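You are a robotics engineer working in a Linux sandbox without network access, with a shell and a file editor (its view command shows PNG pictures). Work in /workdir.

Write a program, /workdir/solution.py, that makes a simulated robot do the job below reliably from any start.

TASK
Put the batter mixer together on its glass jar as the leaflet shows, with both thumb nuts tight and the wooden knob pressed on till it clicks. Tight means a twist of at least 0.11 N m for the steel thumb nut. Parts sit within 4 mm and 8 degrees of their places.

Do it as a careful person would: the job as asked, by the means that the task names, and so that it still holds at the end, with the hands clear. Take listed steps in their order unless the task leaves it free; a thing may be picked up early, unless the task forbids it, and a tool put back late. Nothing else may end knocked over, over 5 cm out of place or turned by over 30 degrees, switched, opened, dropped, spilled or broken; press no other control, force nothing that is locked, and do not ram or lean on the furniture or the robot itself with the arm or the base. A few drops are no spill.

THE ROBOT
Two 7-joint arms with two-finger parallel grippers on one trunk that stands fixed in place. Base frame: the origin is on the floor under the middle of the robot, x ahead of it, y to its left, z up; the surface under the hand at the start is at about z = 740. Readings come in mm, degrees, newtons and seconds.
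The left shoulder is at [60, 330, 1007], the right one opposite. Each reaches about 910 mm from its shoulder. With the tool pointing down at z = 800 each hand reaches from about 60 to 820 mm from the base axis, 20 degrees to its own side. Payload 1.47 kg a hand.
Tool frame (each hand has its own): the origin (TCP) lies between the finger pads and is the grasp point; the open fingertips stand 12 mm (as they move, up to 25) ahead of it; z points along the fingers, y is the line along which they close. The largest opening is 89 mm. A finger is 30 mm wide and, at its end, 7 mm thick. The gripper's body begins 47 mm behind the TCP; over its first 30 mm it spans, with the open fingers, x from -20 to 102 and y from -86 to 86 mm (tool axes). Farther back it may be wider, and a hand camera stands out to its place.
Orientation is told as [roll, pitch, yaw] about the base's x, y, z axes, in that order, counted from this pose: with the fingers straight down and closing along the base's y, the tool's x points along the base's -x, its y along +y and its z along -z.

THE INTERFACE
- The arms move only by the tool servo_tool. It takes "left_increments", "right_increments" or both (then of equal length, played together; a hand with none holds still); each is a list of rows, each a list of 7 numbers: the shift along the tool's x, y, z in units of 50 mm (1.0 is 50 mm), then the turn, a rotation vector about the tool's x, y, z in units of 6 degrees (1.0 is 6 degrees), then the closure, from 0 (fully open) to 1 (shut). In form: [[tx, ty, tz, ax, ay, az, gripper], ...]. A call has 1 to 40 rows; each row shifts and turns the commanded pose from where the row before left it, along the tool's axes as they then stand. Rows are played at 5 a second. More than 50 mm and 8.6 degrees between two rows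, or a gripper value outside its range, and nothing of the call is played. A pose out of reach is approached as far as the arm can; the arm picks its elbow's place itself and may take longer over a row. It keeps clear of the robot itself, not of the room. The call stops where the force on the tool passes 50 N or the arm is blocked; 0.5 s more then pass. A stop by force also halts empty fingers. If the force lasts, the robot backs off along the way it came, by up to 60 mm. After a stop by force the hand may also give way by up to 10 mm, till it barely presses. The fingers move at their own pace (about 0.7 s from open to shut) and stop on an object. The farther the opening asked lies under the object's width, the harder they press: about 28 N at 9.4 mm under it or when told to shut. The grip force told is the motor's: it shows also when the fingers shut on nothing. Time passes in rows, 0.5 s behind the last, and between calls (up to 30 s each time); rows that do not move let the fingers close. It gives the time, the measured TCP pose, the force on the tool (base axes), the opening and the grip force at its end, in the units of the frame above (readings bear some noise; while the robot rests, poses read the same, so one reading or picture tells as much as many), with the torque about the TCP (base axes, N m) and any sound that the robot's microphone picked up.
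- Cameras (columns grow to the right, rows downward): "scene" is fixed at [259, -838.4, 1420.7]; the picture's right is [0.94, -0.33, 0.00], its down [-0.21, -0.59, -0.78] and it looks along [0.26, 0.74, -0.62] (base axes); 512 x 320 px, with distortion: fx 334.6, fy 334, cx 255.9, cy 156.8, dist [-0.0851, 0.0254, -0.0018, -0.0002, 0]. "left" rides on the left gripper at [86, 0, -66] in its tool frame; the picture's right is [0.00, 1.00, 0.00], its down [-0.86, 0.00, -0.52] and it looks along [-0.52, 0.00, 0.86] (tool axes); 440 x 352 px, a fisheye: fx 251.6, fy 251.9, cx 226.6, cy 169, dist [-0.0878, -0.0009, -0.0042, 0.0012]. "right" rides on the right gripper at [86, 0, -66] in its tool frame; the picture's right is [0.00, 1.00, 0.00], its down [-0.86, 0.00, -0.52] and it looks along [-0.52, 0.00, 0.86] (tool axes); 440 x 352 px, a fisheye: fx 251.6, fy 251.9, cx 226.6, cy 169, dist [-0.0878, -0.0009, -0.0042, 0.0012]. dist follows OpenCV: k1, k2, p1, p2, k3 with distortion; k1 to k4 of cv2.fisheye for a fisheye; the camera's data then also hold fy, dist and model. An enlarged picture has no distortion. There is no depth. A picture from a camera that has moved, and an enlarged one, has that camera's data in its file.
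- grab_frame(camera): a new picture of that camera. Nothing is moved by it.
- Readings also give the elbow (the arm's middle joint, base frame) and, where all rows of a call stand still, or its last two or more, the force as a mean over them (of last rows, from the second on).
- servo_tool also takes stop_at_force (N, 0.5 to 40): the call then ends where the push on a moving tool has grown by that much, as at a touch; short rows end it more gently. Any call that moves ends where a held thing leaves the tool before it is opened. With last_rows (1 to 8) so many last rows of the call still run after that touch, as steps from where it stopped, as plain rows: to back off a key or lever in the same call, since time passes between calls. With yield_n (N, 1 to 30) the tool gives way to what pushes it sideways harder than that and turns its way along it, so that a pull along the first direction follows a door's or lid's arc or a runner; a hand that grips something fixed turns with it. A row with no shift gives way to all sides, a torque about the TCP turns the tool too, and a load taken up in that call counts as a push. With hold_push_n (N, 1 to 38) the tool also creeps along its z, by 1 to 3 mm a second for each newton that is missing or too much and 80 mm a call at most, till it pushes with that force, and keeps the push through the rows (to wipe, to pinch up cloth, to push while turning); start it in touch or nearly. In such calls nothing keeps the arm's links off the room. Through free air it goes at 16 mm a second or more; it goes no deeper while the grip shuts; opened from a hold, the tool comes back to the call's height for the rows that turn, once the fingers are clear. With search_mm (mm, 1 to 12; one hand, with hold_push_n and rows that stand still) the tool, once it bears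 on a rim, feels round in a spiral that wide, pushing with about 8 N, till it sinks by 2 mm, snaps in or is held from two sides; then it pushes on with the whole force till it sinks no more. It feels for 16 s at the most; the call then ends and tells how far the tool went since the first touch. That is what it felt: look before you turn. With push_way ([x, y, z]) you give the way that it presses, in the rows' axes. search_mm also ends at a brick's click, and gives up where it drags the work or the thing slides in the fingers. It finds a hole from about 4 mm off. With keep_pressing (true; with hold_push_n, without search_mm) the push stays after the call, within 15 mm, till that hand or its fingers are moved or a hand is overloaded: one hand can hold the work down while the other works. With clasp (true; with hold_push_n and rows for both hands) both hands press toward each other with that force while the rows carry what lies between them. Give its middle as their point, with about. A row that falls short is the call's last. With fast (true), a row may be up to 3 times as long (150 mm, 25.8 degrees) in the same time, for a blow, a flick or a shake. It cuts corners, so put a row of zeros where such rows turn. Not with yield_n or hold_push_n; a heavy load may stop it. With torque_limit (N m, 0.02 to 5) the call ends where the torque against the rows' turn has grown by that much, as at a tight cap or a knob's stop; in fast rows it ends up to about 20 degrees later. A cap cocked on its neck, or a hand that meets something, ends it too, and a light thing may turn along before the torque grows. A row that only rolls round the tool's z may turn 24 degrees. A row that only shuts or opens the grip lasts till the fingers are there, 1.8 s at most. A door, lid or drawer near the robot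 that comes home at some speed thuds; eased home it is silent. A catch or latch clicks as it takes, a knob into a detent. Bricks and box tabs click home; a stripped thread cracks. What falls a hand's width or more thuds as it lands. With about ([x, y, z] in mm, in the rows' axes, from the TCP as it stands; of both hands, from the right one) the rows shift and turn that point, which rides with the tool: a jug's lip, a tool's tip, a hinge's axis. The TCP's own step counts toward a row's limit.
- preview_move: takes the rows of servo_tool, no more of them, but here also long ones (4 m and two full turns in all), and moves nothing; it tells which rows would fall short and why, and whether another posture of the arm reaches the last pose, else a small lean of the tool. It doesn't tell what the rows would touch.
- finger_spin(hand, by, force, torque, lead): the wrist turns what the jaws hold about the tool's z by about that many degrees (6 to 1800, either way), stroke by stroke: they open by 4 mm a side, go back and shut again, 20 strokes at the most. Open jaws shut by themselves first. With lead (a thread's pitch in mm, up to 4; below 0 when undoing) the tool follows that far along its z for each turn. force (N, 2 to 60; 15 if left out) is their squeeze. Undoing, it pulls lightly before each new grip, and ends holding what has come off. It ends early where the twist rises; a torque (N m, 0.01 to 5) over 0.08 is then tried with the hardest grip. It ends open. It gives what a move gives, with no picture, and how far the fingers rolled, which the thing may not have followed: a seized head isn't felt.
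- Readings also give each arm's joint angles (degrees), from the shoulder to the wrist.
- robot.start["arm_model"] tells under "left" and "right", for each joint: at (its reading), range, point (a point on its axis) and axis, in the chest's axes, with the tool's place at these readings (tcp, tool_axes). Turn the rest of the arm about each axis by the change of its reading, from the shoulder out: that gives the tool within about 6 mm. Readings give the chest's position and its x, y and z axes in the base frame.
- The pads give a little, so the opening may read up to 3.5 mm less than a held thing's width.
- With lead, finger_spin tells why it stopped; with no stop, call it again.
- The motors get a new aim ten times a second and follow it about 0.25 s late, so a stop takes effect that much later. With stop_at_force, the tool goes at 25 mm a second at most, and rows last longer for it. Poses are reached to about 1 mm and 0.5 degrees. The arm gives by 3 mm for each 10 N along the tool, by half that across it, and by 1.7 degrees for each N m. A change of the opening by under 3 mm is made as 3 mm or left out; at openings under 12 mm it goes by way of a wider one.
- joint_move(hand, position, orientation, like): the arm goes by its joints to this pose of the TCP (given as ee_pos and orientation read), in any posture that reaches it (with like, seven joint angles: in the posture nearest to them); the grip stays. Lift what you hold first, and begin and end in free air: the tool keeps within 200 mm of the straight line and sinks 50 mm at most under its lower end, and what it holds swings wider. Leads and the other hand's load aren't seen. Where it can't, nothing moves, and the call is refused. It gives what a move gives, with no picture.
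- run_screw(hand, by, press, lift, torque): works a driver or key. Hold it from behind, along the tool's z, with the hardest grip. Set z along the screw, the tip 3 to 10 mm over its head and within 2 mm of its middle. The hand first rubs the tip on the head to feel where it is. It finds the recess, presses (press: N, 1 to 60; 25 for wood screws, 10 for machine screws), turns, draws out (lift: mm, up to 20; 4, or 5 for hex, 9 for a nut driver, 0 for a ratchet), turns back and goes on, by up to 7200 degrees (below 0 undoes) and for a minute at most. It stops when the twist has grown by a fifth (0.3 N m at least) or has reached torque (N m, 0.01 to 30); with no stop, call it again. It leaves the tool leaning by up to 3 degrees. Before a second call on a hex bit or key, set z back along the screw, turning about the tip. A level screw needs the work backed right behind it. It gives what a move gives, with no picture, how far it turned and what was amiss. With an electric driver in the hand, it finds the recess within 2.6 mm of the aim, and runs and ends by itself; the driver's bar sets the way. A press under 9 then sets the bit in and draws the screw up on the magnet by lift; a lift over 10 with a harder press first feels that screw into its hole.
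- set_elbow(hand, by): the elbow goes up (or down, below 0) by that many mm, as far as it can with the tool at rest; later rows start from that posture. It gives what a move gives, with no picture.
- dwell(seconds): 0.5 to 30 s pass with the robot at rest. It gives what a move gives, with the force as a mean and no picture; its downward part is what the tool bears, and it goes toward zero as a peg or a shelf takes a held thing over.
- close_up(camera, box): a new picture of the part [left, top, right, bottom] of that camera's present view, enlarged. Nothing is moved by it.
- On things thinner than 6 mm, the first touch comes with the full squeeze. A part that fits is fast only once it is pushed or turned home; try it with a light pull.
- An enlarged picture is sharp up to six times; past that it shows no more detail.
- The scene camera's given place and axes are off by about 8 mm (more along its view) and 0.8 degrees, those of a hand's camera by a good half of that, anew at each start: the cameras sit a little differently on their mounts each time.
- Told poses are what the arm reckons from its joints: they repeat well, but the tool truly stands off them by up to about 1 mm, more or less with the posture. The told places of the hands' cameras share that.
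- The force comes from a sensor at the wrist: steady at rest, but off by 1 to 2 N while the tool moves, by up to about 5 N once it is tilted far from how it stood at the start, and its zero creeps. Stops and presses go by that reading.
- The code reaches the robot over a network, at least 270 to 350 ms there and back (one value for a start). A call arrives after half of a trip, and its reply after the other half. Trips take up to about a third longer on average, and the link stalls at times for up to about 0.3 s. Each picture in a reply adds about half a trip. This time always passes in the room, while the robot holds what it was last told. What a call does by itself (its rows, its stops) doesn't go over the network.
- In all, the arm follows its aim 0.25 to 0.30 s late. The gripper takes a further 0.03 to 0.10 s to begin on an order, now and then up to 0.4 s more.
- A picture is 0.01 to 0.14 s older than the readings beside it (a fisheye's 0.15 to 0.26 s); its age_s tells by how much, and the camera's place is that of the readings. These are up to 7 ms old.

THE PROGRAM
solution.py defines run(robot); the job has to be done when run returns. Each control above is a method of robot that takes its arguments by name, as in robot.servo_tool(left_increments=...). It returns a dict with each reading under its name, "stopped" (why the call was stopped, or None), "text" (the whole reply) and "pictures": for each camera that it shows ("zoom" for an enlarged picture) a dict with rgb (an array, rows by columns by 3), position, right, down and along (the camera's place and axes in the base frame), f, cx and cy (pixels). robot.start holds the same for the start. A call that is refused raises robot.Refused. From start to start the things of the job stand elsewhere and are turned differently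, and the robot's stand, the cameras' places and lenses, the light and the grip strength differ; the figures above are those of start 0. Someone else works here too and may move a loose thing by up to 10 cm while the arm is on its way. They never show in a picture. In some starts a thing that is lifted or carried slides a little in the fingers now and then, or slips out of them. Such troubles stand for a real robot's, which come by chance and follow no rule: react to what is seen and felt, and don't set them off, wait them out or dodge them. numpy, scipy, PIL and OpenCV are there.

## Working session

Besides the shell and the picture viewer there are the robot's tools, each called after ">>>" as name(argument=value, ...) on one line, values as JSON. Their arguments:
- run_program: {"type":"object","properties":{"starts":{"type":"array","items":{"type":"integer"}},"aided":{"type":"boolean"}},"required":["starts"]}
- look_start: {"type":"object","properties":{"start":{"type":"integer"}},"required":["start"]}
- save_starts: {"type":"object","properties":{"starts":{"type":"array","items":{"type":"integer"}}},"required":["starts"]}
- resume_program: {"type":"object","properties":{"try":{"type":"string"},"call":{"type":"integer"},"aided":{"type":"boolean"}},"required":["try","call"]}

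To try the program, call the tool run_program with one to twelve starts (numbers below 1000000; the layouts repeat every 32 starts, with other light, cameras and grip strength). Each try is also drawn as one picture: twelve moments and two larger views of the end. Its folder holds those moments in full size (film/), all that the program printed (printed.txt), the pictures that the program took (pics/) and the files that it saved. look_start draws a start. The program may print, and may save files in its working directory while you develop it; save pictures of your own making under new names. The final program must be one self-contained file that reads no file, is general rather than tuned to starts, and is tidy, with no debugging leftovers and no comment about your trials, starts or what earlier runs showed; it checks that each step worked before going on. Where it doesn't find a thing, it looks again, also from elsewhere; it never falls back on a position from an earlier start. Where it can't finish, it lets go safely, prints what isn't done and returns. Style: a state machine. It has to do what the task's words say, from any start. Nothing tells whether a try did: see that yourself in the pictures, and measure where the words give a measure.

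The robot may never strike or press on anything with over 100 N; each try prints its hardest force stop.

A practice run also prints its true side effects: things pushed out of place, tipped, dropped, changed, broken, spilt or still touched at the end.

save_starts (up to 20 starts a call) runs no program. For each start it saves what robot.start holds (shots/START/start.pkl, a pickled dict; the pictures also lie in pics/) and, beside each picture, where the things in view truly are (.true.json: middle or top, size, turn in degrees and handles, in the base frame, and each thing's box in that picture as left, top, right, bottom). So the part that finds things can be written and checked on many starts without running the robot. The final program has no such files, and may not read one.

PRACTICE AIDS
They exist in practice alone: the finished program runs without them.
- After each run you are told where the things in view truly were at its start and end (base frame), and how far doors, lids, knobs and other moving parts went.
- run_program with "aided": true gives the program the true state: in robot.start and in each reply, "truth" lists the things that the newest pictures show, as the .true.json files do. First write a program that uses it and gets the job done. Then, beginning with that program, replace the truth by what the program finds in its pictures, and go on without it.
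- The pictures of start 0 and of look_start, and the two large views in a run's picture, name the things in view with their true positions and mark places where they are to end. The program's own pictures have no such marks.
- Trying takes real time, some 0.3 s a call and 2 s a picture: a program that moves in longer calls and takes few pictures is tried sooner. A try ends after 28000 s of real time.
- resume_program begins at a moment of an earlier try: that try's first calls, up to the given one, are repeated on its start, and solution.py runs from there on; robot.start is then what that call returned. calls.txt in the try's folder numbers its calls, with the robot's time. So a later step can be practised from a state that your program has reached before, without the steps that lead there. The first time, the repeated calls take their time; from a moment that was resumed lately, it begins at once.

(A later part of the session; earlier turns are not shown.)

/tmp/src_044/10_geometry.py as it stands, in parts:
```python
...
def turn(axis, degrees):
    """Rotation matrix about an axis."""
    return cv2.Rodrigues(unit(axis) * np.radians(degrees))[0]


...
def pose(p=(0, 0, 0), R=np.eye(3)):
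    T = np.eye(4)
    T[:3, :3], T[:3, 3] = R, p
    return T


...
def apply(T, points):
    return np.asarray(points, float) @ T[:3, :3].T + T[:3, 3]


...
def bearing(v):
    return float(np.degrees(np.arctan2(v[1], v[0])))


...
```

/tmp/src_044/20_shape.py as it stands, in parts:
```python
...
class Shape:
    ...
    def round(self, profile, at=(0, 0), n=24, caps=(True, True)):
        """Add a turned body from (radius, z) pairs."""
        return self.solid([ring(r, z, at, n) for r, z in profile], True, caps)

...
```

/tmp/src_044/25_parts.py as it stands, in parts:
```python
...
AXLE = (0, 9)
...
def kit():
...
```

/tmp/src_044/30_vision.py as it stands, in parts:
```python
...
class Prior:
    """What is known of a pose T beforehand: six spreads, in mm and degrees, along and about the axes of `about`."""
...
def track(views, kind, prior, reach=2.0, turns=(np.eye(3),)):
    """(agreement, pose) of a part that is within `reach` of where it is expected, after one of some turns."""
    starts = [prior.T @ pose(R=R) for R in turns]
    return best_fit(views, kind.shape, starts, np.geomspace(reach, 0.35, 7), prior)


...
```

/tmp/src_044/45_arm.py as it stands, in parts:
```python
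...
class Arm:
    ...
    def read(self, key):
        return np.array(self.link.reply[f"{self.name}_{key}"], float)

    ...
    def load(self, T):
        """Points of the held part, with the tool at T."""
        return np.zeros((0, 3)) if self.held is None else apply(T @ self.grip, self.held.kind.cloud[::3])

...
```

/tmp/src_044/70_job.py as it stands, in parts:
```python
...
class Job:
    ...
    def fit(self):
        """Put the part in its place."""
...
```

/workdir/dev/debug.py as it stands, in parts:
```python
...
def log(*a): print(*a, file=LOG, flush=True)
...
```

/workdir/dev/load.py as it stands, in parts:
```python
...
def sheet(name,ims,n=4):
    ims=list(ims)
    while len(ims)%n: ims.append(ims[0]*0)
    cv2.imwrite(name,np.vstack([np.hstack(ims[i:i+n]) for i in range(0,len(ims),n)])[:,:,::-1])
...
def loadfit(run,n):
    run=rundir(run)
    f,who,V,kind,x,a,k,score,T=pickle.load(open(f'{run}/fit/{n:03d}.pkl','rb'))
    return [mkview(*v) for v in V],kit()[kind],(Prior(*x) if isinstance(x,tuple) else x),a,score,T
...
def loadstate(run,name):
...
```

>>> run_program(starts=[69,75,76,77,78,80,84,93])

```text
start 69: the program ran to its end; ended at 2108 s after 724 calls; force stops 0; side effects: none; picture: runs/044_start69/film.png
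truly, at the start (base frame, mm): wire beater middle [676.0, 221.0, 759.0], turned 164.0 degrees; wire beater middle [667.0, 296.0, 767.0], turned 98.0 degrees; cream gear plate middle [479.0, 246.0, 775.0], turned -56.0 degrees; small brass gear middle [677.0, -6.0, 746.0], turned -67.0 degrees; small brass gear middle [652.0, 113.0, 758.0], turned -97.0 degrees; large red gear middle [491.0, -373.0, 779.0], turned 54.0 degrees; green bridge middle [520.0, -180.0, 764.0], turned -90.0 degrees; green crank middle [675.0, -263.0, 764.0], turned 42.0 degrees; steel thumb nut middle [604.0, -267.0, 759.0], turned -121.0 degrees; steel thumb nut middle [607.0, -338.0, 759.0], turned 36.0 degrees; wooden crank knob middle [642.0, -87.0, 764.0], turned -60.0 degrees; glass mixer jar middle [515.0, 20.0, 807.0], turned -90.0 degrees; oak parts board middle [495.0, 20.0, 754.0], turned -90.0 degrees
truly, at the end (base frame, mm): wire beater middle [498.0, -6.0, 823.0], turned 90.0 degrees; wire beater middle [498.0, 45.0, 823.0], turned 2.0 degrees; cream gear plate middle [513.0, 19.0, 879.0], turned -92.0 degrees; small brass gear middle [498.0, 45.0, 874.0], turned -90.0 degrees; small brass gear middle [496.0, -6.0, 874.0], turned 88.0 degrees; large red gear middle [523.0, 19.0, 895.0], turned 89.0 degrees; green bridge middle [523.0, 18.0, 885.0], turned 88.0 degrees; green crank middle [499.0, 19.0, 921.0], turned 179.0 degrees; steel thumb nut middle [524.0, 68.0, 896.0], turned -17.0 degrees; steel thumb nut middle [521.0, -32.0, 896.0], turned 73.0 degrees; wooden crank knob middle [475.0, 20.0, 937.0], turned 80.0 degrees
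beater 1: in place
beater 2: in place
plate: in place
brass gear 1: in place
brass gear 2: in place
red gear: in place
bridge: in place
thumb nut 1: in place
thumb nut 2: in place
crank: in place
knob: in place
The mixer is put together.

start 75: the program ran to its end; ended at 2241 s after 805 calls; force stops 0; side effects: none; picture: runs/044_start75/film.png
truly, at the start (base frame, mm): wire beater middle [724.0, -42.0, 767.0], turned 104.0 degrees; wire beater middle [758.0, 240.0, 767.0], turned 87.0 degrees; cream gear plate middle [594.0, 260.0, 775.0], turned 35.0 degrees; small brass gear middle [575.0, 98.0, 758.0], turned 50.0 degrees; small brass gear middle [689.0, 71.0, 758.0], turned -164.0 degrees; large red gear middle [435.0, -355.0, 779.0], turned 104.0 degrees; green bridge middle [620.0, -230.0, 764.0], turned -90.0 degrees; green crank middle [508.0, -254.0, 767.0], turned 76.0 degrees; steel thumb nut middle [670.0, -405.0, 759.0], turned 85.0 degrees; steel thumb nut middle [612.0, -396.0, 759.0], turned 106.0 degrees; wooden crank knob middle [579.0, -298.0, 764.0], turned 14.0 degrees; glass mixer jar middle [615.0, -30.0, 807.0], turned -90.0 degrees; oak parts board middle [595.0, -30.0, 754.0], turned -90.0 degrees
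truly, at the end (base frame, mm): wire beater middle [600.0, -56.0, 823.0], turned -91.0 degrees; wire beater middle [601.0, -4.0, 823.0], turned -1.0 degrees; cream gear plate middle [618.0, -31.0, 879.0], turned -92.0 degrees; small brass gear middle [602.0, -3.0, 874.0], turned -1.0 degrees; small brass gear middle [600.0, -56.0, 874.0], turned -1.0 degrees; large red gear middle [627.0, -31.0, 895.0], turned 178.0 degrees; green bridge middle [627.0, -30.0, 885.0], turned -93.0 degrees; green crank middle [603.0, -29.0, 920.0], turned 178.0 degrees; steel thumb nut middle [629.0, 19.0, 896.0], turned -19.0 degrees; steel thumb nut middle [624.0, -81.0, 896.0], turned 17.0 degrees; wooden crank knob middle [580.0, -28.0, 936.0], turned -51.0 degrees
beater 1: in place
beater 2: no grasp reaches the beater
beater 2: no grasp reaches the beater
beater 2: the beater was hemmed in and had to be pushed aside
beater 2: the beater was hemmed in and had to be pushed aside
beater 2: in place
plate: in place
brass gear 1: in place
brass gear 2: in place
red gear: in place
bridge: in place
thumb nut 1: in place
thumb nut 2: in place
crank: in place
knob: in place
The mixer is put together.

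start 76: the program ran to its end; ended at 2033 s after 742 calls; force stops 0; side effects: none; picture: runs/044_start76/film.png
truly, at the start (base frame, mm): wire beater middle [726.0, 149.0, 773.0], turned -147.0 degrees; wire beater middle [618.0, 253.0, 771.0], turned -40.0 degrees; cream gear plate middle [461.0, 155.0, 775.0], turned -180.0 degrees; small brass gear middle [413.0, -51.0, 751.0], turned -166.0 degrees; small brass gear middle [670.0, -100.0, 758.0], turned 103.0 degrees; large red gear middle [700.0, -373.0, 779.0], turned 73.0 degrees; green bridge middle [620.0, -180.0, 764.0], turned -90.0 degrees; green crank middle [480.0, -22.0, 767.0], turned -165.0 degrees; steel thumb nut middle [634.0, -368.0, 759.0], turned 66.0 degrees; steel thumb nut middle [528.0, -255.0, 759.0], turned 103.0 degrees; wooden crank knob middle [412.0, -120.0, 756.0], turned -180.0 degrees; glass mixer jar middle [615.0, 20.0, 807.0], turned -90.0 degrees; oak parts board middle [595.0, 20.0, 754.0], turned -90.0 degrees
truly, at the end (base frame, mm): wire beater middle [602.0, -6.0, 823.0], turned -89.0 degrees; wire beater middle [601.0, 46.0, 823.0], turned -89.0 degrees; cream gear plate middle [618.0, 19.0, 879.0], turned -89.0 degrees; small brass gear middle [602.0, -7.0, 874.0], turned 1.0 degrees; small brass gear middle [601.0, 45.0, 874.0], turned 3.0 degrees; large red gear middle [627.0, 19.0, 895.0], turned 92.0 degrees; green bridge middle [628.0, 20.0, 885.0], turned 91.0 degrees; green crank middle [604.0, 19.0, 920.0], turned -178.0 degrees; steel thumb nut middle [626.0, 69.0, 896.0], turned -136.0 degrees; steel thumb nut middle [628.0, -31.0, 896.0], turned 165.0 degrees; wooden crank knob middle [580.0, 18.0, 936.0], turned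 83.0 degrees
beater 1: in place
beater 2: in place
plate: in place
brass gear 1: in place
brass gear 2: no grasp reaches the brass gear
brass gear 2: in place
red gear: in place
bridge: in place
thumb nut 1: in place
thumb nut 2: in place
crank: in place
knob: in place
The mixer is put together.

start 77: the program ran to its end; ended at 2437 s after 888 calls; force stops 0; side effects: none; picture: runs/044_start77/film.png
truly, at the start (base frame, mm): wire beater middle [398.0, 85.0, 767.0], turned -27.0 degrees; wire beater middle [633.0, 216.0, 771.0], turned -69.0 degrees; cream gear plate middle [678.0, 372.0, 775.0], turned -93.0 degrees; small brass gear middle [520.0, -108.0, 758.0], turned 36.0 degrees; small brass gear middle [697.0, 141.0, 758.0], turned -95.0 degrees; large red gear middle [673.0, -290.0, 779.0], turned -54.0 degrees; green bridge middle [570.0, -180.0, 764.0], turned -90.0 degrees; green crank middle [402.0, -3.0, 767.0], turned -47.0 degrees; steel thumb nut middle [542.0, -292.0, 759.0], turned 47.0 degrees; steel thumb nut middle [367.0, -272.0, 752.0], turned 97.0 degrees; wooden crank knob middle [675.0, -34.0, 764.0], turned -101.0 degrees; glass mixer jar middle [565.0, 20.0, 807.0], turned -90.0 degrees; oak parts board middle [545.0, 20.0, 754.0], turned -90.0 degrees
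truly, at the end (base frame, mm): wire beater middle [552.0, 45.0, 823.0], turned 1.0 degrees; wire beater middle [551.0, -7.0, 823.0], turned 91.0 degrees; cream gear plate middle [568.0, 19.0, 879.0], turned -91.0 degrees; small brass gear middle [552.0, 46.0, 874.0], turned -90.0 degrees; small brass gear middle [551.0, -6.0, 874.0], turned -89.0 degrees; large red gear middle [577.0, 19.0, 895.0], turned -80.0 degrees; green bridge middle [577.0, 19.0, 885.0], turned -91.0 degrees; green crank middle [554.0, 15.0, 920.0], turned -170.0 degrees; steel thumb nut middle [578.0, 69.0, 896.0], turned -10.0 degrees; steel thumb nut middle [576.0, -31.0, 896.0], turned -68.0 degrees; wooden crank knob middle [531.0, 10.0, 936.0], turned 83.0 degrees
beater 1: in place
beater 2: the fingers met something beside the beater
beater 2: in place
plate: the plate slipped out of the fingers
plate: in place
brass gear 1: in place
brass gear 2: no grasp reaches the brass gear
brass gear 2: in place
red gear: in place
bridge: in place
thumb nut 1: in place
thumb nut 2: the thumb nut sticks before it is down
thumb nut 2: in place
crank: in place
knob: no knob was found
knob: in place
The mixer is put together.

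start 78: the program ran to its end; ended at 2375 s after 860 calls; force stops 0; side effects: none; picture: runs/044_start78/film.png
truly, at the start (base frame, mm): wire beater middle [585.0, 165.0, 771.0], turned -40.0 degrees; wire beater middle [577.0, 297.0, 770.0], turned 74.0 degrees; cream gear plate middle [373.0, 336.0, 775.0], turned -32.0 degrees; small brass gear middle [629.0, -279.0, 746.0], turned -130.0 degrees; small brass gear middle [600.0, -132.0, 758.0], turned 38.0 degrees; large red gear middle [362.0, -244.0, 779.0], turned 165.0 degrees; green bridge middle [470.0, -130.0, 764.0], turned -90.0 degrees; green crank middle [317.0, 187.0, 767.0], turned -25.0 degrees; steel thumb nut middle [368.0, -318.0, 759.0], turned 27.0 degrees; steel thumb nut middle [427.0, -321.0, 759.0], turned -16.0 degrees; wooden crank knob middle [268.0, 1.0, 759.0], turned 148.0 degrees; glass mixer jar middle [465.0, 70.0, 807.0], turned -90.0 degrees; oak parts board middle [445.0, 70.0, 754.0], turned -90.0 degrees
truly, at the end (base frame, mm): wire beater middle [452.0, 96.0, 823.0], turned -1.0 degrees; wire beater middle [451.0, 44.0, 823.0], turned 90.0 degrees; cream gear plate middle [469.0, 70.0, 879.0], turned -91.0 degrees; small brass gear middle [451.0, 44.0, 874.0], turned -92.0 degrees; small brass gear middle [453.0, 97.0, 874.0], turned 179.0 degrees; large red gear middle [478.0, 70.0, 895.0], turned 178.0 degrees; green bridge middle [478.0, 70.0, 885.0], turned 89.0 degrees; green crank middle [454.0, 70.0, 920.0], turned 178.0 degrees; steel thumb nut middle [479.0, 119.0, 896.0], turned 100.0 degrees; steel thumb nut middle [476.0, 19.0, 896.0], turned -106.0 degrees; wooden crank knob middle [431.0, 71.0, 936.0], turned 40.0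 degrees; pot stand frame middle [555.0, -765.0, 749.0], turned -90.0 degrees
beater 1: in place
beater 2: in place
plate: in place
brass gear 1: in place
brass gear 2: the brass gear slipped out of the fingers
brass gear 2: the brass gear slipped out of the fingers
brass gear 2: in place
red gear: in place
bridge: in place
thumb nut 1: in place
thumb nut 2: the thumb nut is not where it seemed to be
thumb nut 2: in place
crank: in place
knob: in place
The mixer is put together.

start 80: the program ran to its end; ended at 2216 s after 753 calls; force stops 0; side effects: none; picture: runs/044_start80/film.png
truly, at the start (base frame, mm): wire beater middle [717.0, 75.0, 760.0], turned 178.0 degrees; wire beater middle [610.0, 260.0, 771.0], turned -15.0 degrees; cream gear plate middle [410.0, 274.0, 775.0], turned 98.0 degrees; small brass gear middle [570.0, 145.0, 758.0], turned 149.0 degrees; small brass gear middle [664.0, 44.0, 758.0], turned 94.0 degrees; large red gear middle [688.0, -334.0, 779.0], turned -117.0 degrees; green bridge middle [570.0, -180.0, 764.0], turned -90.0 degrees; green crank middle [405.0, -150.0, 767.0], turned -1.0 degrees; steel thumb nut middle [463.0, -362.0, 759.0], turned -106.0 degrees; steel thumb nut middle [362.0, -277.0, 754.0], turned -83.0 degrees; wooden crank knob middle [711.0, -177.0, 764.0], turned -26.0 degrees; glass mixer jar middle [565.0, 20.0, 807.0], turned -90.0 degrees; oak parts board middle [545.0, 20.0, 754.0], turned -90.0 degrees
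truly, at the end (base frame, mm): wire beater middle [550.0, -6.0, 823.0], turned 91.0 degrees; wire beater middle [550.0, 46.0, 823.0], turned 1.0 degrees; cream gear plate middle [566.0, 20.0, 879.0], turned -91.0 degrees; small brass gear middle [550.0, -6.0, 874.0], turned -90.0 degrees; small brass gear middle [550.0, 46.0, 874.0], turned -180.0 degrees; large red gear middle [575.0, 20.0, 895.0], turned -91.0 degrees; green bridge middle [575.0, 20.0, 885.0], turned -91.0 degrees; green crank middle [552.0, 20.0, 921.0], turned 179.0 degrees; steel thumb nut middle [575.0, 70.0, 896.0], turned -169.0 degrees; steel thumb nut middle [574.0, -30.0, 896.0], turned 133.0 degrees; wooden crank knob middle [528.0, 21.0, 937.0], turned -15.0 degrees
beater 1: in place
beater 2: in place
plate: in place
brass gear 1: in place
brass gear 2: in place
red gear: in place
bridge: in place
thumb nut 1: in place
thumb nut 2: in place
crank: in place
knob: in place
The mixer is put together.

start 84: the program ran to its end; ended at 2255 s after 812 calls; force stops 0; side effects: none; picture: runs/044_start84/film.png
truly, at the start (base frame, mm): wire beater middle [553.0, 20.0, 767.0], turned 157.0 degrees; wire beater middle [496.0, 212.0, 773.0], turned 14.0 degrees; cream gear plate middle [328.0, 202.0, 775.0], turned -81.0 degrees; small brass gear middle [575.0, -193.0, 752.0], turned 54.0 degrees; small brass gear middle [490.0, -254.0, 758.0], turned -147.0 degrees; large red gear middle [208.0, -393.0, 774.0], turned -177.0 degrees; green bridge middle [420.0, -280.0, 764.0], turned -90.0 degrees; green crank middle [347.0, -212.0, 767.0], turned 130.0 degrees; steel thumb nut middle [472.0, -356.0, 759.0], turned 174.0 degrees; steel thumb nut middle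 [453.0, -466.0, 759.0], turned 97.0 degrees; wooden crank knob middle [259.0, -279.0, 764.0], turned -52.0 degrees; glass mixer jar middle [415.0, -80.0, 807.0], turned -90.0 degrees; oak parts board middle [395.0, -80.0, 754.0], turned -90.0 degrees
truly, at the end (base frame, mm): wire beater middle [400.0, -105.0, 823.0], turned 90.0 degrees; wire beater middle [400.0, -53.0, 823.0], turned 180.0 degrees; cream gear plate middle [416.0, -79.0, 879.0], turned -90.0 degrees; small brass gear middle [400.0, -104.0, 874.0], turned 0.0 degrees; small brass gear middle [400.0, -53.0, 874.0], turned 0.0 degrees; large red gear middle [425.0, -79.0, 895.0], turned 179.0 degrees; green bridge middle [425.0, -78.0, 885.0], turned -90.0 degrees; green crank middle [402.0, -78.0, 921.0], turned 179.0 degrees; steel thumb nut middle [425.0, -29.0, 896.0], turned -166.0 degrees; steel thumb nut middle [425.0, -129.0, 896.0], turned 105.0 degrees; wooden crank knob middle [378.0, -78.0, 937.0], turned 59.0 degrees
beater 1: in place
beater 2: in place
plate: in place
brass gear 1: in place
brass gear 2: the brass gear does not go on
brass gear 2: in place
red gear: in place
bridge: in place
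thumb nut 1: in place
thumb nut 2: the open jaws do not go over the thumb nut
thumb nut 2: in place
crank: in place
knob: the right hand did not get where it was sent
knob: in place
The mixer is put together.

start 93: the program ran to its end; ended at 1973 s after 677 calls; force stops 0; side effects: none; picture: runs/044_start93/film.png
truly, at the start (base frame, mm): wire beater middle [637.0, -26.0, 767.0], turned 37.0 degrees; wire beater middle [667.0, 268.0, 760.0], turned 9.0 degrees; cream gear plate middle [468.0, 136.0, 775.0], turned -146.0 degrees; small brass gear middle [348.0, -140.0, 758.0], turned -5.0 degrees; small brass gear middle [454.0, -301.0, 758.0], turned -117.0 degrees; large red gear middle [542.0, -440.0, 779.0], turned 180.0 degrees; green bridge middle [520.0, -230.0, 764.0], turned -90.0 degrees; green crank middle [315.0, 10.0, 764.0], turned 22.0 degrees; steel thumb nut middle [411.0, -422.0, 759.0], turned 9.0 degrees; steel thumb nut middle [463.0, -391.0, 759.0], turned -126.0 degrees; wooden crank knob middle [661.0, -347.0, 764.0], turned -34.0 degrees; glass mixer jar middle [515.0, -30.0, 807.0], turned -90.0 degrees; oak parts board middle [495.0, -30.0, 754.0], turned -90.0 degrees
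truly, at the end (base frame, mm): wire beater middle [501.0, -56.0, 823.0], turned -90.0 degrees; wire beater middle [500.0, -4.0, 823.0], turned -180.0 degrees; cream gear plate middle [517.0, -30.0, 879.0], turned -89.0 degrees; small brass gear middle [501.0, -4.0, 874.0], turned 0.0 degrees; small brass gear middle [501.0, -55.0, 874.0], turned 89.0 degrees; large red gear middle [526.0, -29.0, 895.0], turned -91.0 degrees; green bridge middle [527.0, -29.0, 885.0], turned 90.0 degrees; green crank middle [503.0, -29.0, 920.0], turned 179.0 degrees; steel thumb nut middle [526.0, 21.0, 896.0], turned 83.0 degrees; steel thumb nut middle [527.0, -79.0, 896.0], turned 164.0 degrees; wooden crank knob middle [479.0, -29.0, 936.0], turned -35.0 degrees
beater 1: in place
beater 2: in place
plate: in place
brass gear 1: in place
brass gear 2: in place
red gear: in place
bridge: in place
thumb nut 1: in place
thumb nut 2: in place
crank: in place
knob: in place
The mixer is put together.
```

```bash
cd /workdir; awk '/red gear: choose/,0' runs/044_start77/log.txt | grep -v ' off \|joint_move\|locate_base\|glance\|: choose\|: find\|: plan' | cut -c1-250 | head -120
```

```text
  fit96 identify r red gear a=0.72 core [ 672.54 -288.92  760.97] tilt 0.1 yaw 36.1
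  plan right cost 1.7 gcost 1.3 tilt 0 side -99 pitch 0 g [ 0.  0. 43.] room 30.0 open 11 8.1s
== #440 t=1104 real=1490 red gear: gauge
  plan right cost 1.6 gcost 1.3 tilt 0 side 96 pitch 0 g [ 0.  0. 43.] room 30.0 open 11 2.0s
== #445 t=1123 real=1510 red gear: pick
  fit98 take r red gear a=0.68 core [ 672.77 -289.07  761.16] tilt 0.0 yaw 36.1 d [ 0.23 -0.15  0.19] r [-0.13  0.    0.02]
   #452 servo_tool right {'stop_at_force': 6} pos [ 673.  -289.7  795.3] F [ 0.2 -0.2  0.7] M [0.03 0.04 0.  ] gap 28.8 stop=None []
  fit99 held r red gear a=0.51 core [ 672.88 -289.55  805.98] d [-0.54  0.02  0.08] r [ 0.02 -0.59  0.35]
== #455 t=1144 real=1536 red gear: fit
  fit101 held r red gear a=0.49 core [573.82  19.31 908.9 ] d [-0.23 -0.05  0.18] r [ 0.05  0.19 -0.42]
   #466 servo_tool right {'stop_at_force': 5} pos [574.9  19.8 931.4] F [ 0.1 -0.2  0.6] M [0.03 0.03 0.  ] gap 18.0 stop=stopped in row 9 (right hand): the force on the tool changed by as much as was asked; the commanded pose now lies on the row's l
   #468 servo_tool right {'stop_at_force': 5} pos [575.4  19.8 931.4] F [-0.4 -0.1  0.4] M [ 0.01 -0.01  0.  ] gap 18.0 stop=stopped in row 5 (right hand): the force on the tool changed by as much as was asked; the commanded pose now lies on the row'
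   #470 servo_tool right {'stop_at_force': 5} pos [576.1  19.7 919.4] F [-2.7  0.2  1.4] M [0.03 0.09 0.  ] gap 18.0 stop=stopped in row 14 (right hand): the force on the tool changed by as much as was asked; the commanded pose now lies on the row's 
   #472 servo_tool right {'stop_at_force': 5} pos [575.7  19.7 911.6] F [-0.1 -0.2  2.6] M [0.02 0.1  0.01] gap 18.0 stop=None []
== #474 t=1183 real=1642 red gear: check
  fit103 locate r red gear a=0.58 core [575.26  19.9  877.25] tilt 0.2 yaw 0.2 d [ 0.29 -0.28 -0.15] r [0.05 0.22 0.58]
  fit104 identify r bridge a=0.83 core [ 569.58 -179.24  764.08] tilt 0.5 yaw 89.8
  plan right cost 6.0 gcost 3.6 tilt 0 side 90 pitch 0 g [ 0.    0.   26.74] room 11.0 open 11 0.8s
== #485 t=1201 real=1666 bridge: gauge
  plan right cost 6.3 gcost 3.6 tilt 0 side 90 pitch 0 g [ 0.    0.   26.74] room 11.0 open 11 0.6s
== #489 t=1210 real=1678 bridge: pick
  fit106 take r bridge a=0.76 core [ 569.75 -178.93  764.24] tilt 0.3 yaw 89.7 d [0.18 0.31 0.16] r [ 0.1  -0.24 -0.05]
   #496 servo_tool right {'stop_at_force': 6} pos [ 570.4 -180.2  787.4] F [ 0.3 -0.2  0.8] M [ 0.03  0.05 -0.01] gap 38.5 stop=None []
  fit107 held r bridge a=0.71 core [ 569.44 -179.96  808.16] d [-0.39 -0.05  0.97] r [-0.03 -0.59  0.2 ]
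== #499 t=1230 real=1705 bridge: fit
  fit109 held r bridge a=0.64 core [574.06  20.37 936.35] d [-0.07  0.01  0.02] r [ 0.    0.07 -0.02]
   #509 servo_tool right {'stop_at_force': 5} pos [575.1  19.9 908.7] F [ 0.1 -0.2  2.2] M [-0.02  0.05  0.  ] gap 28.1 stop=None []
== #511 t=1259 real=1755 bridge: check
  fit111 locate r bridge a=0.74 core [574.75  20.09 884.95] tilt 0.3 yaw 89.4 d [-0.02  0.11 -0.38] r [-0.26  0.06 -0.29]
  fit112 identify r thumb nut a=0.59 core [ 542.   -291.39  760.19] tilt 1.1 yaw 137.1
  plan right cost 4.0 gcost 1.3 tilt 1 side -58 pitch 0 g [ 0.    0.   26.82] room 30.0 open 11 5.2s
== #522 t=1275 real=1778 thumb nut 1: gauge
  plan right cost 3.9 gcost 1.3 tilt 1 side 32 pitch 0 g [ 0.    0.   26.82] room 30.0 open 11 2.1s
== #526 t=1290 real=1792 thumb nut 1: pick
  fit114 take r thumb nut a=0.68 core [ 542.1  -291.31  760.35] tilt 0.5 yaw 136.8 d [0.09 0.08 0.16] r [ 0.58 -0.1  -0.22]
   #533 servo_tool right {'stop_at_force': 6} pos [ 541.8 -292.   779.6] F [ 0.4 -0.4  0.9] M [0.06 0.06 0.  ] gap 37.4 stop=None []
  fit115 held r thumb nut a=0.57 core [ 542.24 -291.73  805.57] d [-0.31 -0.    0.1 ] r [-0.    0.26  0.05]
== #536 t=1311 real=1808 thumb nut 1: fit
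  fit117 held r thumb nut a=0.61 core [575.32  71.12 921.65] d [-0.07 -0.   -0.  ] r [-0.01 -0.54  0.05]
   #545 servo_tool right {'stop_at_force': 5} pos [575.7  70.2 922.4] F [ 0.3 -0.2  1.4] M [-0.05  0.08  0.01] gap 25.9 stop=stopped in row 14 (right hand): the force on the tool changed by as much as was asked; the commanded pose now lies on the row
== #547 t=1336 real=1840 thumb nut 1: check
  fit119 locate r thumb nut a=0.76 core [575.35  70.49 903.52] tilt 0.3 yaw 89.2 d [-0.07  0.1   3.08] r [-0.01 -0.34  0.52]
== #554 t=1344 real=1848 thumb nut 1: tighten
   #560 servo_tool right {'stop_at_force': 10} pos [571.3 -42.3 934.2] F [-0.6  0.   0.4] M [-0.06 -0.01 -0.07] gap 0.0 stop=None []
   #564 servo_tool right {'stop_at_force': 5} pos [569.7 -42.1 919.2] F [-0.6  0.3  0.6] M [-0.09  0.   -0.09] gap 0.0 stop=None []
   #574 servo_tool left {'stop_at_force': 5} pos [575.1  69.8 924.1] F [-0.3  0.1  0. ] M [ 0.   -0.01  0.01] gap 37.1 stop=None []
   #578 finger_spin left {'hand': 'left', 'by': 780, 'lead': 1.0, 'torque': 0.2} pos [575.7  71.2 921.4] F [-0.1  0.2  0. ] M [-0.01  0.02  0.02] gap 40.7 stop=None ['fingers rolled: 780.0']
  fit120 screw_down l thumb nut a=0.75 core [575.61  70.29 900.92] tilt 0.2 yaw 118.4 d [-0.2  -0.26 -0.6 ] r [ 0.1   0.53 29.22]
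   #583 finger_spin left {'hand': 'left', 'by': 780, 'lead': 1.0, 'torque': 0.2} pos [575.1  70.1 919.3] F [-0.1  0.1  0.1] M [-0.01  0.02  0.  ] gap 40.7 stop=None ['fingers rolled: 780.0']
  fit121 screw_down l thumb nut a=0.70 core [574.95  70.34 898.34] tilt 0.3 yaw 147.0 d [ 0.36  0.55 -0.58] r [ 0.1   0.06 28.64]
   #588 finger_spin left {'hand': 'left', 'by': 780, 'lead': 1.0, 'torque': 0.2} pos [575.   70.3 918.8] F [-0.1  0.2  0.2] M [-0.01  0.    0.01] gap 40.3 stop=the twist at the wrist rose to the torque asked for ['fingers rolled: 586.0']
  fit122 screw_down l thumb nut a=0.70 core [574.67  70.36 897.01] tilt 0.3 yaw 171.0 d [0.25 0.14 0.07] r [-0.06 -0.31 23.99]
== #591 t=1564 real=2473 thumb nut 1: check
  fit124 locate l thumb nut a=0.73 core [574.93  70.1  897.  ] tilt 0.1 yaw 170.7 d [-0.31 -0.13 -3.15] r [ 0.13 -0.07 -1.53]
  fit125 identify r thumb nut a=0.67 core [ 365.07 -271.72  753.16] tilt 50.8 yaw -157.6
  plan left cost 6.7 gcost 4.3 tilt 21 side 180 pitch 30 g [-0.99  0.26 34.77] room 30.0 open 11 9.9s
== #607 t=1600 real=2516 thumb nut 2: gauge
  plan left cost 6.7 gcost 4.3 tilt 21 side -0 pitch 30 g [-0.99  0.26 34.77] room 30.0 open 11 1.5s
== #613 t=1628 real=2535 thumb nut 2: pick
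  fit127 take l thumb nut a=0.78 core [ 364.47 -272.52  752.9 ] tilt 51.2 yaw -157.0 d [-0.6  -0.79 -0.26] r [-0.04 -0.36  0.38]
   #620 servo_tool left {'stop_at_force': 6} pos [ 344.5 -271.9  770.1] F [-1.  -0.4  0.7] M [ 0.08 -0.08  0.03] gap 37.1 stop=None []
  fit128 held l thumb nut a=0.64 core [ 364.69 -272.5   797.17] d [0.25 0.12 0.31] r [0.02 0.48 0.23]
== #623 t=1649 real=2551 thumb nut 2: fit
  fit130 held l thumb nut a=0.59 core [575.5  -30.61 919.9 ] d [-0.07  0.04  0.09] r [ 0.03 -0.24 -0.1 ]
   #632 servo_tool left {'stop_at_force': 5} pos [574.  -30.7 930. ] F [-1.1 -0.3  1. ] M [ 0.06 -0.07  0.  ] gap 25.9 stop=stopped in row 14 (left hand): the force on the tool changed by as much as was asked; the commanded pose now lies on the row's
== #634 t=1675 real=2582 thumb nut 2: check
  fit132 locate l thumb nut a=0.76 core [575.63 -30.46 903.02] tilt 0.4 yaw 30.5 d [0.33 0.32 3.18] r [-0.28  0.31 -0.28]
== #641 t=1686 real=2592 thumb nut 2: tighten
   #645 servo_tool left {'stop_at_force': 10} pos [577.9  81.5 933.9] F [-2.3  0.6  1.6] M [ 0.26 -0.07  0.39] gap 0.0 stop=None []
   #649 servo_tool left {'stop_at_force': 5} pos [577.9  80.6 920.4] F [-2.8  1.1  4.3] M [ 0.23 -0.06  0.41] gap 0.0 stop=None []
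   #659 servo_tool right {'stop_at_force': 5} pos [576.3 -31.1 922.9] F [-0.1 -0.4  0.9] M [0.07 0.   0.  ] gap 36.7 stop=None []
   #663 finger_spin right {'hand': 'right', 'by': 780, 'lead': 1.0, 'torque': 0.2} pos [575.7 -31.  921.6] F [ 0.  -0.4  0.8] M [0.05 0.01 0.  ] gap 40.7 stop=None ['fingers rolled: 780.0']
  fit133 screw_down r thumb nut a=0.68 core [575.39 -30.65 902.1 ] tilt 0.2 yaw 61.2 d [-0.31 -0.05  1.09] r [-0.05 -0.38 30.66]
   #668 finger_spin right {'hand': 'right', 'by': 780, 'lead': 1.0, 'torque': 0.2} pos [574.9 -30.8 920.9] F [ 0.6 -0.2  0.7] M [ 0.02  0.08 -0.01] gap 40.7 stop=None ['fingers rolled: 780.0']
  fit134 screw_down r thumb nut a=0.71 core [574.25 -30.96 900.  ] tilt 0.3 yaw 60.7 d [-0.83  0.86 -0.1 ] r [ 0.41 -0.29 -0.43]
   #673 finger_spin right {'hand': 'right', 'by': 780, 'lead': 1.0, 'torque': 0.2} pos [573.  -31.1 919.2] F [0.5 0.1 0.7] M [-0.01  0.08 -0.01] gap 40.3 stop=the twist at the wrist rose to the torque asked for ['fingers rolled: 612.0']
  fit135 screw_down r thumb nut a=0.74 core [572.96 -30.9  898.76] tilt 0.3 yaw 73.6 d [-0.58  1.15  0.76] r [-0.42  0.22 12.87]
   #675 finger_spin right {'hand': 'right', 'by': -180, 'lead': -1.0, 'torque': 0.4} pos [574.  -31.7 918.9] F [ 0.5 -0.2  0.4] M [0.04 0.08 0.  ] gap 39.2 stop=None ['fingers rolled: -180.0']
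!!  ['tighten', 'screw_down'] the thumb nut sticks before it is down
== #677 t=1935 real=3273 thumb nut 2: check
  fit137 locate r thumb nut a=0.71 core [573.92 -30.97 898.1 ] tilt 0.3 yaw 73.4 d [-0.17 -0.12 -2.82] r [-0.04  0.34  0.75]
== #686 t=1950 real=3292 thumb nut 2: tighten
   #689 servo_tool left {'stop_at_force': 10} pos [573.8  80.8 934.9] F [-3.   0.1  1.7] M [ 0.3  -0.01  0.49] gap 0.0 stop=None []
   #693 servo_tool left {'stop_at_force': 5} pos [574.5  81.2 919.7] F [-3.1  0.   1.8] M [ 0.3  -0.02  0.51] gap 0.0 stop=None []
   #703 servo_tool right {'stop_at_force': 5} pos [574.1 -32.1 918.4] F [ 0.6 -0.3  0.7] M [ 0.05  0.08 -0.01] gap 36.7 stop=None []
   #707 finger_spin right {'hand': 'right', 'by': 780, 'lead': 1.0, 'torque': 0.2} pos [574.3 -31.9 918. ] F [ 0.5 -0.5  0.5] M [ 0.08  0.07 -0.01] gap 40.3 stop=the twist at the wrist rose to the torque asked for ['fingers rolled: 179.0']
  fit138 screw_down r thumb nut a=0.78 core [573.85 -31.3  897.62] tilt 0.2 yaw 81.6 d [-0.33 -0.03  0.2 ] r [-0.2  -0.26  8.22]
== #710 t=2033 real=3494 thumb nut 2: check
  fit140 locate r thumb nut a=0.74 core [573.47 -31.38 897.64] tilt 0.3 yaw 81.9 d [-0.02  0.11 -3.24] r [0.06 0.29 0.74]
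  fit141 identify r crank a=0.76 core [401.33  -2.32 761.4 ] tilt 0.3 yaw -46.9
  plan right cost 3.2 gcost 2.9 tilt 0 side 133 pitch 0 g [-2. -0. 27.] room 30.0 open 11 1.7s
== #722 t=2055 real=3523 crank: gauge
  fit143 locate r red gear a=0.67 core [574.13  18.61 877.01] tilt 0.2 yaw -0.3 d [ 0.    0.18 -0.23] r [ 0.04  0.23 -0.14]
  plan right cost 3.4 gcost 2.5 tilt 0 side 133 pitch 0 g [-8.  0. 27.] room 30.0 open 11 0.5s
== #728 t=2066 real=3540 crank: pick
  fit144 take r crank a=0.70 core [401.22  -2.45 761.74] tilt 0.1 yaw -46.8 d [-0.11 -0.13  0.34] r [-0.01 -0.19  0.06]
   #735 servo_tool right {'stop_at_force': 6} pos [396.1   2.7 779.7] F [ 0.8 -0.2  0.7] M [0.05 0.13 0.  ] gap 33.1 stop=None []
  fit145 held r crank a=0.69 core [401.52  -2.38 806.17] d [-0.23 -0.05  0.27] r [-0.01 -0.3   0.1 ]
== #738 t=2086 real=3573 crank: fit
  fit147 held r crank a=0.52 core [551.57  18.81 941.5 ] d [-0.06  0.04 -0.15] r [-0.02 -0.21  0.05]
   #748 servo_tool right {'stop_at_force': 5} pos [560.2  18.5 933.5] F [ 0.7 -0.1  1.1] M [0.06 0.11 0.  ] gap 22.0 stop=None []
== #750 t=2114 real=3635 crank: check
  fit149 locate r crank a=0.67 core [551.11  19.5  914.49] tilt 2.5 yaw 179.7 d [ 0.34 -0.01 -0.48] r [-0.15  2.53  0.19]
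!!  ['choose'] no knob was found
== #757 t=2121 real=3650 knob: survey
  stock rails 569,-179; knob 677,-35; stand 655,275; stand 657,191; jar 565,19; beater 549,46; beater 548,-6; plate 565,19; brass gear 550,45; brass gear 549,-7; red gear 574,19; bridge 574,19; thumb nut 576,69; thumb nut 573,-31; crank 551,20 board 
  fit150 identify r knob a=0.62 core [676.1  -33.41 764.45] tilt 79.8 yaw 23.1
  fit151 identify r stand a=0.13 core [683.33 -33.05 766.89] tilt 10.5 yaw 1.8
  plan none 5.0s
  plan right cost 8.1 gcost 1.7 tilt 15 side -168 pitch 75 g [19.47  5.22 31.4 ] room 11.4 open 11 4.1s
== #800 t=2212 real=3783 knob: pick
  fit152 take r knob a=0.55 core [676.31 -33.2  764.57] tilt 79.8 yaw -172.2 d [0.21 0.21 0.13] r [ 0.04 -0.01 -0.18]
   #809 servo_tool right {'stop_at_force': 6} pos [684.7 -38.3 784.8] F [ 0.7 -0.1  1.1] M [-0.02  0.08  0.03] gap 36.4 stop=None []
  fit153 held r knob a=0.53 core [677.37 -33.   809.38] d [-0.36 -0.01  0.02] r [-0.    0.05  0.07]
== #812 t=2247 real=3828 knob: park
   #816 servo_tool right {'stop_at_force': 5} pos [438.  -69.7 810.8] F [ 0.7 -0.3  1.2] M [0.05 0.13 0.01] gap 24.8 stop=None []
   #817 servo_tool right {'stop_at_force': 5} pos [437.9 -69.7 785.7] F [ 0.3 -0.3  3.2] M [0.02 0.12 0.01] gap 24.8 stop=None []
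  fit154 identify r knob a=0.63 core [444.46 -70.05 764.05] tilt 80.8 yaw -163.0
  fit155 identify r stand a=0.17 core [436.95 -69.25 761.92] tilt 6.9 yaw -1.6
  plan left cost 6.7 gcost 1.7 tilt 36 side 0 pitch 45 g [16.88  0.   34.39] room 30.0 open 11 11.8s
```

```bash
cd /workdir; awk '/knob: park/,0' runs/044_start77/log.txt | grep -v 'joint_move\|: choose\|: find\|: plan' | cut -c1-250 | tail -32; python3 - <<'E'
exec(open('/workdir/dev/load.py').read())
import re
L=open('/workdir/runs/044_start77/log.txt').read()
n=[int(m) for m in re.findall(r'fit(\d+) locate_base',L)]
ims=[]
for i in (n[-3],n[-2],n[-1]):
    ims+= [cv2.resize(v.rgb,(500,500)) for v in loadfit('044_start77',i)[0]]
print(n[-3:]);sheet('/workdir/dev/m.png',[ims[i] for i in (0,2,4,1,3,5)],3)
E
```

```text
  plan left cost 6.7 gcost 1.7 tilt 36 side 0 pitch 45 g [16.88  0.   34.39] room 30.0 open 11 11.8s
== #824 t=2278 real=3898 knob: gauge
  fit156 locate_base l bridged plate a=0.68 core [565.72  17.75 867.73] tilt 0.1 yaw -91.0 d [ 1.42  0.33 -0.24] r [0.01 0.11 0.07]
  fit157 locate l crank a=0.68 core [551.55  17.95 914.15] tilt 2.6 yaw 179.8 d [ 0.17 -0.   -0.59] r [0.12 2.55 0.1 ]
  plan left cost 6.6 gcost 1.7 tilt 36 side 0 pitch 45 g [16.88  0.   34.39] room 30.0 open 11 4.9s
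== #831 t=2308 real=3938 knob: pick
  fit158 take l knob a=0.69 core [444.4  -70.74 763.88] tilt 80.7 yaw 0.7 d [-0.05 -0.69 -0.18] r [0.01 0.1  0.24]
   #838 servo_tool left {'stop_at_force': 6} pos [433.9 -70.7 783. ] F [-1.8 -0.6  0.6] M [ 0.09 -0.16  0.08] gap 36.0 stop=None []
  fit159 held l knob a=0.45 core [445.04 -71.56 807.71] d [0.22 0.09 0.52] r [-0.02  0.12  0.4 ]
== #841 t=2331 real=3971 knob: fit
  fit160 glance l bridged plate a=0.64 core [565.73  17.6  867.78] tilt 0.1 yaw -91.1 d [0.16 0.02 0.05] r [-0.14 -0.12 -0.06]
  fit161 held l knob a=0.56 core [527.53  17.79 965.69] d [-0.28  0.01  0.31] r [-0.   -0.49 -0.  ]
   #851 servo_tool left {'stop_at_force': 5} pos [536.7  33.7 953.9] F [-1.4  0.5  1.1] M [-0.05 -0.07  0.15] gap 24.8 stop=None []
== #853 t=2358 real=4028 knob: check
  fit162 locate_base l bridged plate a=0.67 core [565.94  17.91 867.98] tilt 0.1 yaw -91.0 d [-0.16  0.22  0.25] r [-0.02  0.09  0.03]
  fit163 locate l knob a=0.69 core [527.83  18.51 939.25] tilt 2.8 yaw 58.0 d [ 0.24  0.41 -4.24] r [-2.44 -1.37 -1.77]
== #860 t=2368 real=4044 knob: press
   #863 off right [-1.99  0.05 -2.47] 0.3 at [ 527.05   18.54 1004.43] [] 
   #867 servo_tool right {'stop_at_force': 5} pos [527.7  18.4 980. ] F [ 0.6 -0.1  1.3] M [0.03 0.11 0.01] gap 0.0 stop=None []
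   #868 off right [0.16 1.1  2.1 ] 0.4 at [527.09  18.39 976.45] [] 
   #869 off right [-0.74  1.    4.2 ] 0.5 at [527.09  18.39 973.45] [] 
   #870 off right [-0.94  1.6   6.4 ] 0.5 at [527.09  18.39 970.45] [] 
   #871 off right [-0.74  1.6   8.5 ] 0.6 at [527.09  18.39 967.45] [] [ 75.3  30.1 -50.8  86.4  23.9  74.5  21.9]
   #872 off right [-0.84  2.4  11.2 ] 0.7 at [527.09  18.39 964.45] [] [ 75.2  30.2 -50.6  86.3  23.9  74.5  21.9]
   #873 off right [-1.24  3.   13.49] 0.7 at [527.09  18.39 961.45] [] [ 76.1  30.7 -51.9  86.4  25.   74.6  21.5]
   #874 off right [-1.45  3.1  16.  ] 0.8 at [527.09  18.39 958.45] [] [ 76.2  30.6 -51.9  86.7  25.   74.2  21.4]
   #875 servo_tool right {} pos [525.9  21.5 973.9] F [-9.4 -0.6 25.8] M [-0.05  0.16  0.06] gap 0.0 stop=None ['heard: snap']
   #875 off right [-1.75  3.7  18.09] 1.0 at [527.09  18.39 955.45] [] [ 76.3  30.6 -51.9  86.9  25.   74.   21.4]
== #876 t=2413 real=4209 knob: check
  fit164 locate_base r bridged plate a=0.64 core [567.22  19.44 868.82] tilt 0.1 yaw -91.6 d [-1.54  1.24  0.85] r [ 0.08 -0.14 -0.57]
  fit165 locate r knob a=0.37 core [529.34  20.31 938.66] tilt 2.8 yaw 58.1 d [-0.1   0.46 -5.68] r [-2.12 -1.76  0.47]
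== #885 t=2425 real=4229 end: finish
[156, 162, 164]
```

View /workdir/dev/m.png

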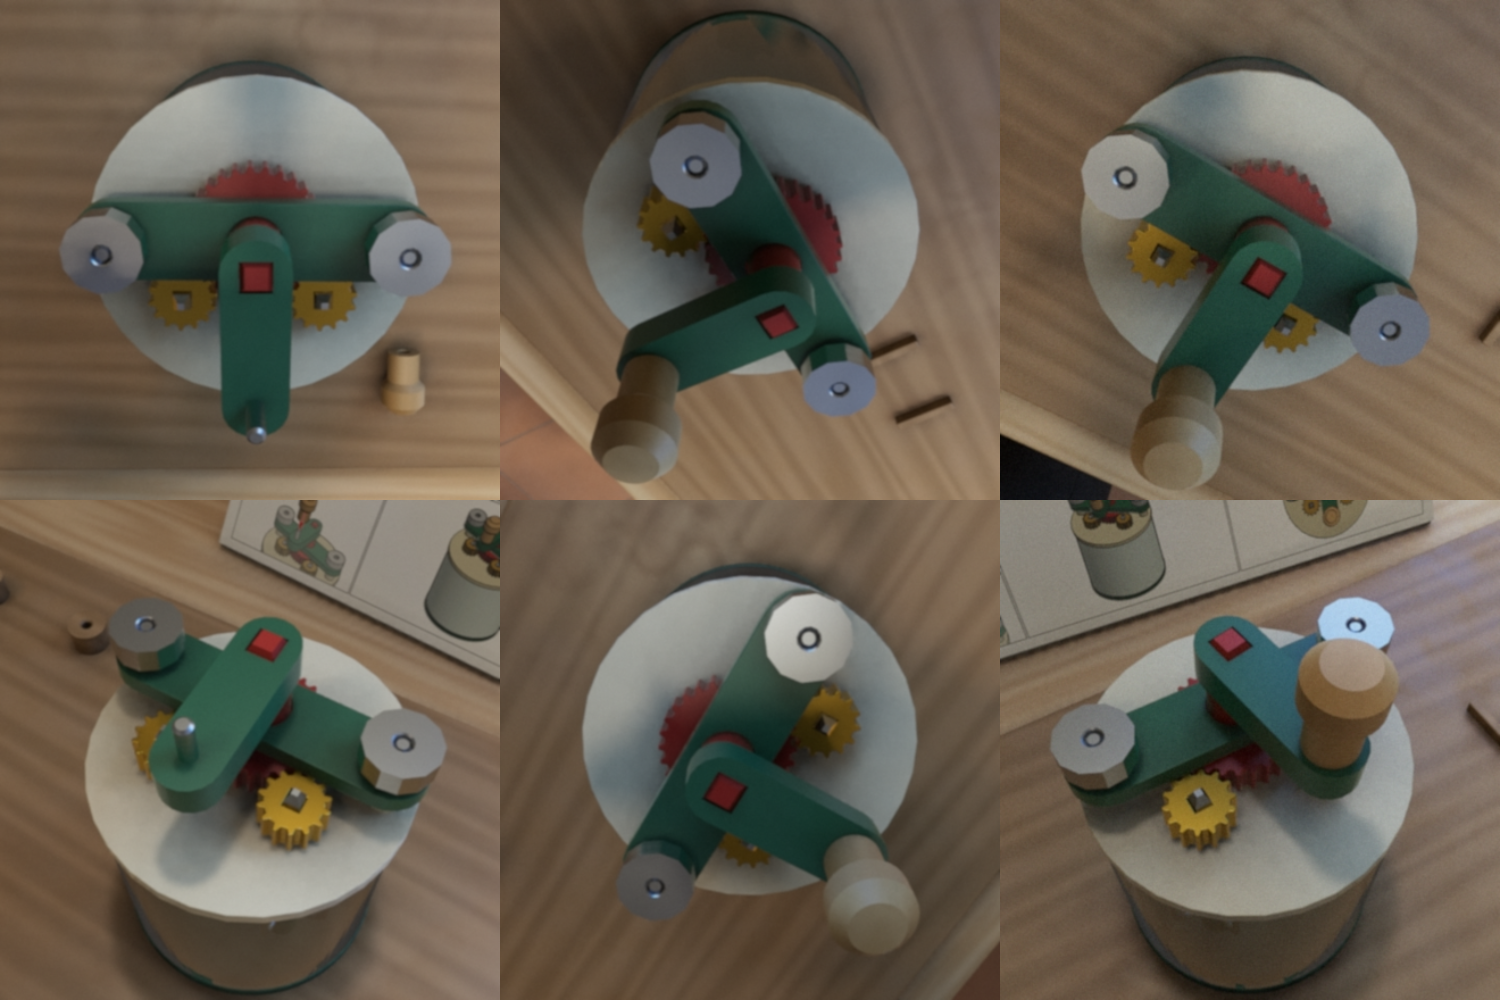

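```bash
cd /workdir; cat > /tmp/k.py <<'E'
exec(open('/workdir/dev/load.py').read())
job=loadstate('044_start77','885_finish');w=job.world
for n in (162,164):
    V=loadfit('044_start77',n)[0]
    for v in V: v.screens=[s for s in v.screens if s[0] is not kit()['crank'].shape and s[0] is not kit()['knob'].shape]
    c=w.built['crank'];ax=apply(w.built['plate'].T,[*AXLE,0])
    out=[]
    for d in range(-20,21,4):
        T=pose(ax,turn(Z,d))@pose(-ax)@c.T
        s,T=track(V,c.kind,Prior(T,(1,1,1,2,2,3)));out.append((d,round(s,2),round(bearing(T[:3,0]),1)))
    print(n,out)
E
python3 /tmp/k.py; for r in 69 75 76 78 80 84 93; do grep -A14 'knob: press' runs/044_start$r/log.txt | grep 'heard' | cut -c1-150; grep 'locate . knob' runs/044_start$r/log.txt | tail -1 | cut -c1-130; done
```

```text
162 [(-20, 0.19, 158.6), (-16, 0.19, 160.7), (-12, 0.2, 166.2), (-8, 0.21, 169.7), (-4, 0.24, 173.6), (0, 0.53, 179.1), (4, 0.53, 179.2), (8, 0.23, -175.1), (12, 0.2, -170.5), (16, 0.19, -166.0), (20, 0.18, -162.7)]
164 [(-20, 0.2, 159.0), (-16, 0.2, 163.7), (-12, 0.21, 167.4), (-8, 0.23, 171.7), (-4, 0.25, 175.6), (0, 0.38, 178.5), (4, 0.24, -177.3), (8, 0.3, -171.6), (12, 0.34, -170.3), (16, 0.22, -166.6), (20, 0.22, -161.8)]
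   #711 servo_tool left {} pos [474.8  17.4 973.4] F [-4.   1.4 17. ] M [-0.15 -0.08  0.  ] gap 0.0 stop=None ['heard: snap']
  fit148 locate l knob a=0.73 core [475.46  19.71 938.46] tilt 2.9 yaw 57.5 d [-1.11 -0.37 -4.84] r [-2.77 -0.77 -2.64]
   #793 servo_tool right {} pos [575.1 -24.4 974.3] F [-7.8 -0.4 20.6] M [0.1  0.2  0.01] gap 0.0 stop=None ['heard: snap']
  fit146 locate r knob a=0.67 core [580.28 -27.64 938.87] tilt 3.5 yaw -84.8 d [ 0.76 -0.3  -5.13] r [ 2.7  -2.27  0.62]
   #733 servo_tool left {} pos [575.9  15.4 974.3] F [-10.4   0.9  22.1] M [0.1  0.06 0.  ] gap 0.0 stop=None ['heard: snap']
  fit149 locate l knob a=0.77 core [580.09  18.22 939.02] tilt 2.8 yaw 71.1 d [-0.95  0.3  -5.19] r [-2.66 -0.76 -2.89]
   #850 servo_tool left {} pos [427.4  67.3 974.1] F [-14.1   0.8  27.5] M [ 0.03  0.05 -0.05] gap 0.0 stop=None ['heard: snap']
  fit158 locate l knob a=0.64 core [430.88  70.55 938.42] tilt 2.8 yaw -16.0 d [-2.05 -0.27 -5.32] r [ 1.44 -2.35 -1.04]
   #739 servo_tool left {} pos [527.6  21.5 974.7] F [-0.4 -0.1  9.3] M [-0.04  0.06 -0.01] gap 0.0 stop=None ['heard: snap']
  fit147 locate l knob a=0.76 core [527.77  20.65 938.93] tilt 2.7 yaw -47.9 d [-0.87 -0.4  -4.76] r [ 2.3  -1.51  1.4 ]
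   #800 servo_tool right {} pos [379.1 -77.6 973.4] F [ 0.4 -0.3 12.1] M [-0.02 -0.26 -0.02] gap 0.0 stop=None ['heard: snap']
  fit148 locate r knob a=0.73 core [378.52 -78.23 939.19] tilt 2.9 yaw 35.8 d [-0.76  2.34 -6.17] r [-1.83 -2.22  2.39]
   #665 servo_tool left {} pos [474.8 -30.1 974.9] F [-5.1  0.8 16.3] M [ 0.03  0.08 -0.02] gap 0.0 stop=None ['heard: snap']
  fit139 locate l knob a=0.76 core [478.51 -28.68 938.59] tilt 2.6 yaw -57.8 d [ 0.06 -0.38 -4.92] r [ 2.37 -1.05 -1.  ]
```

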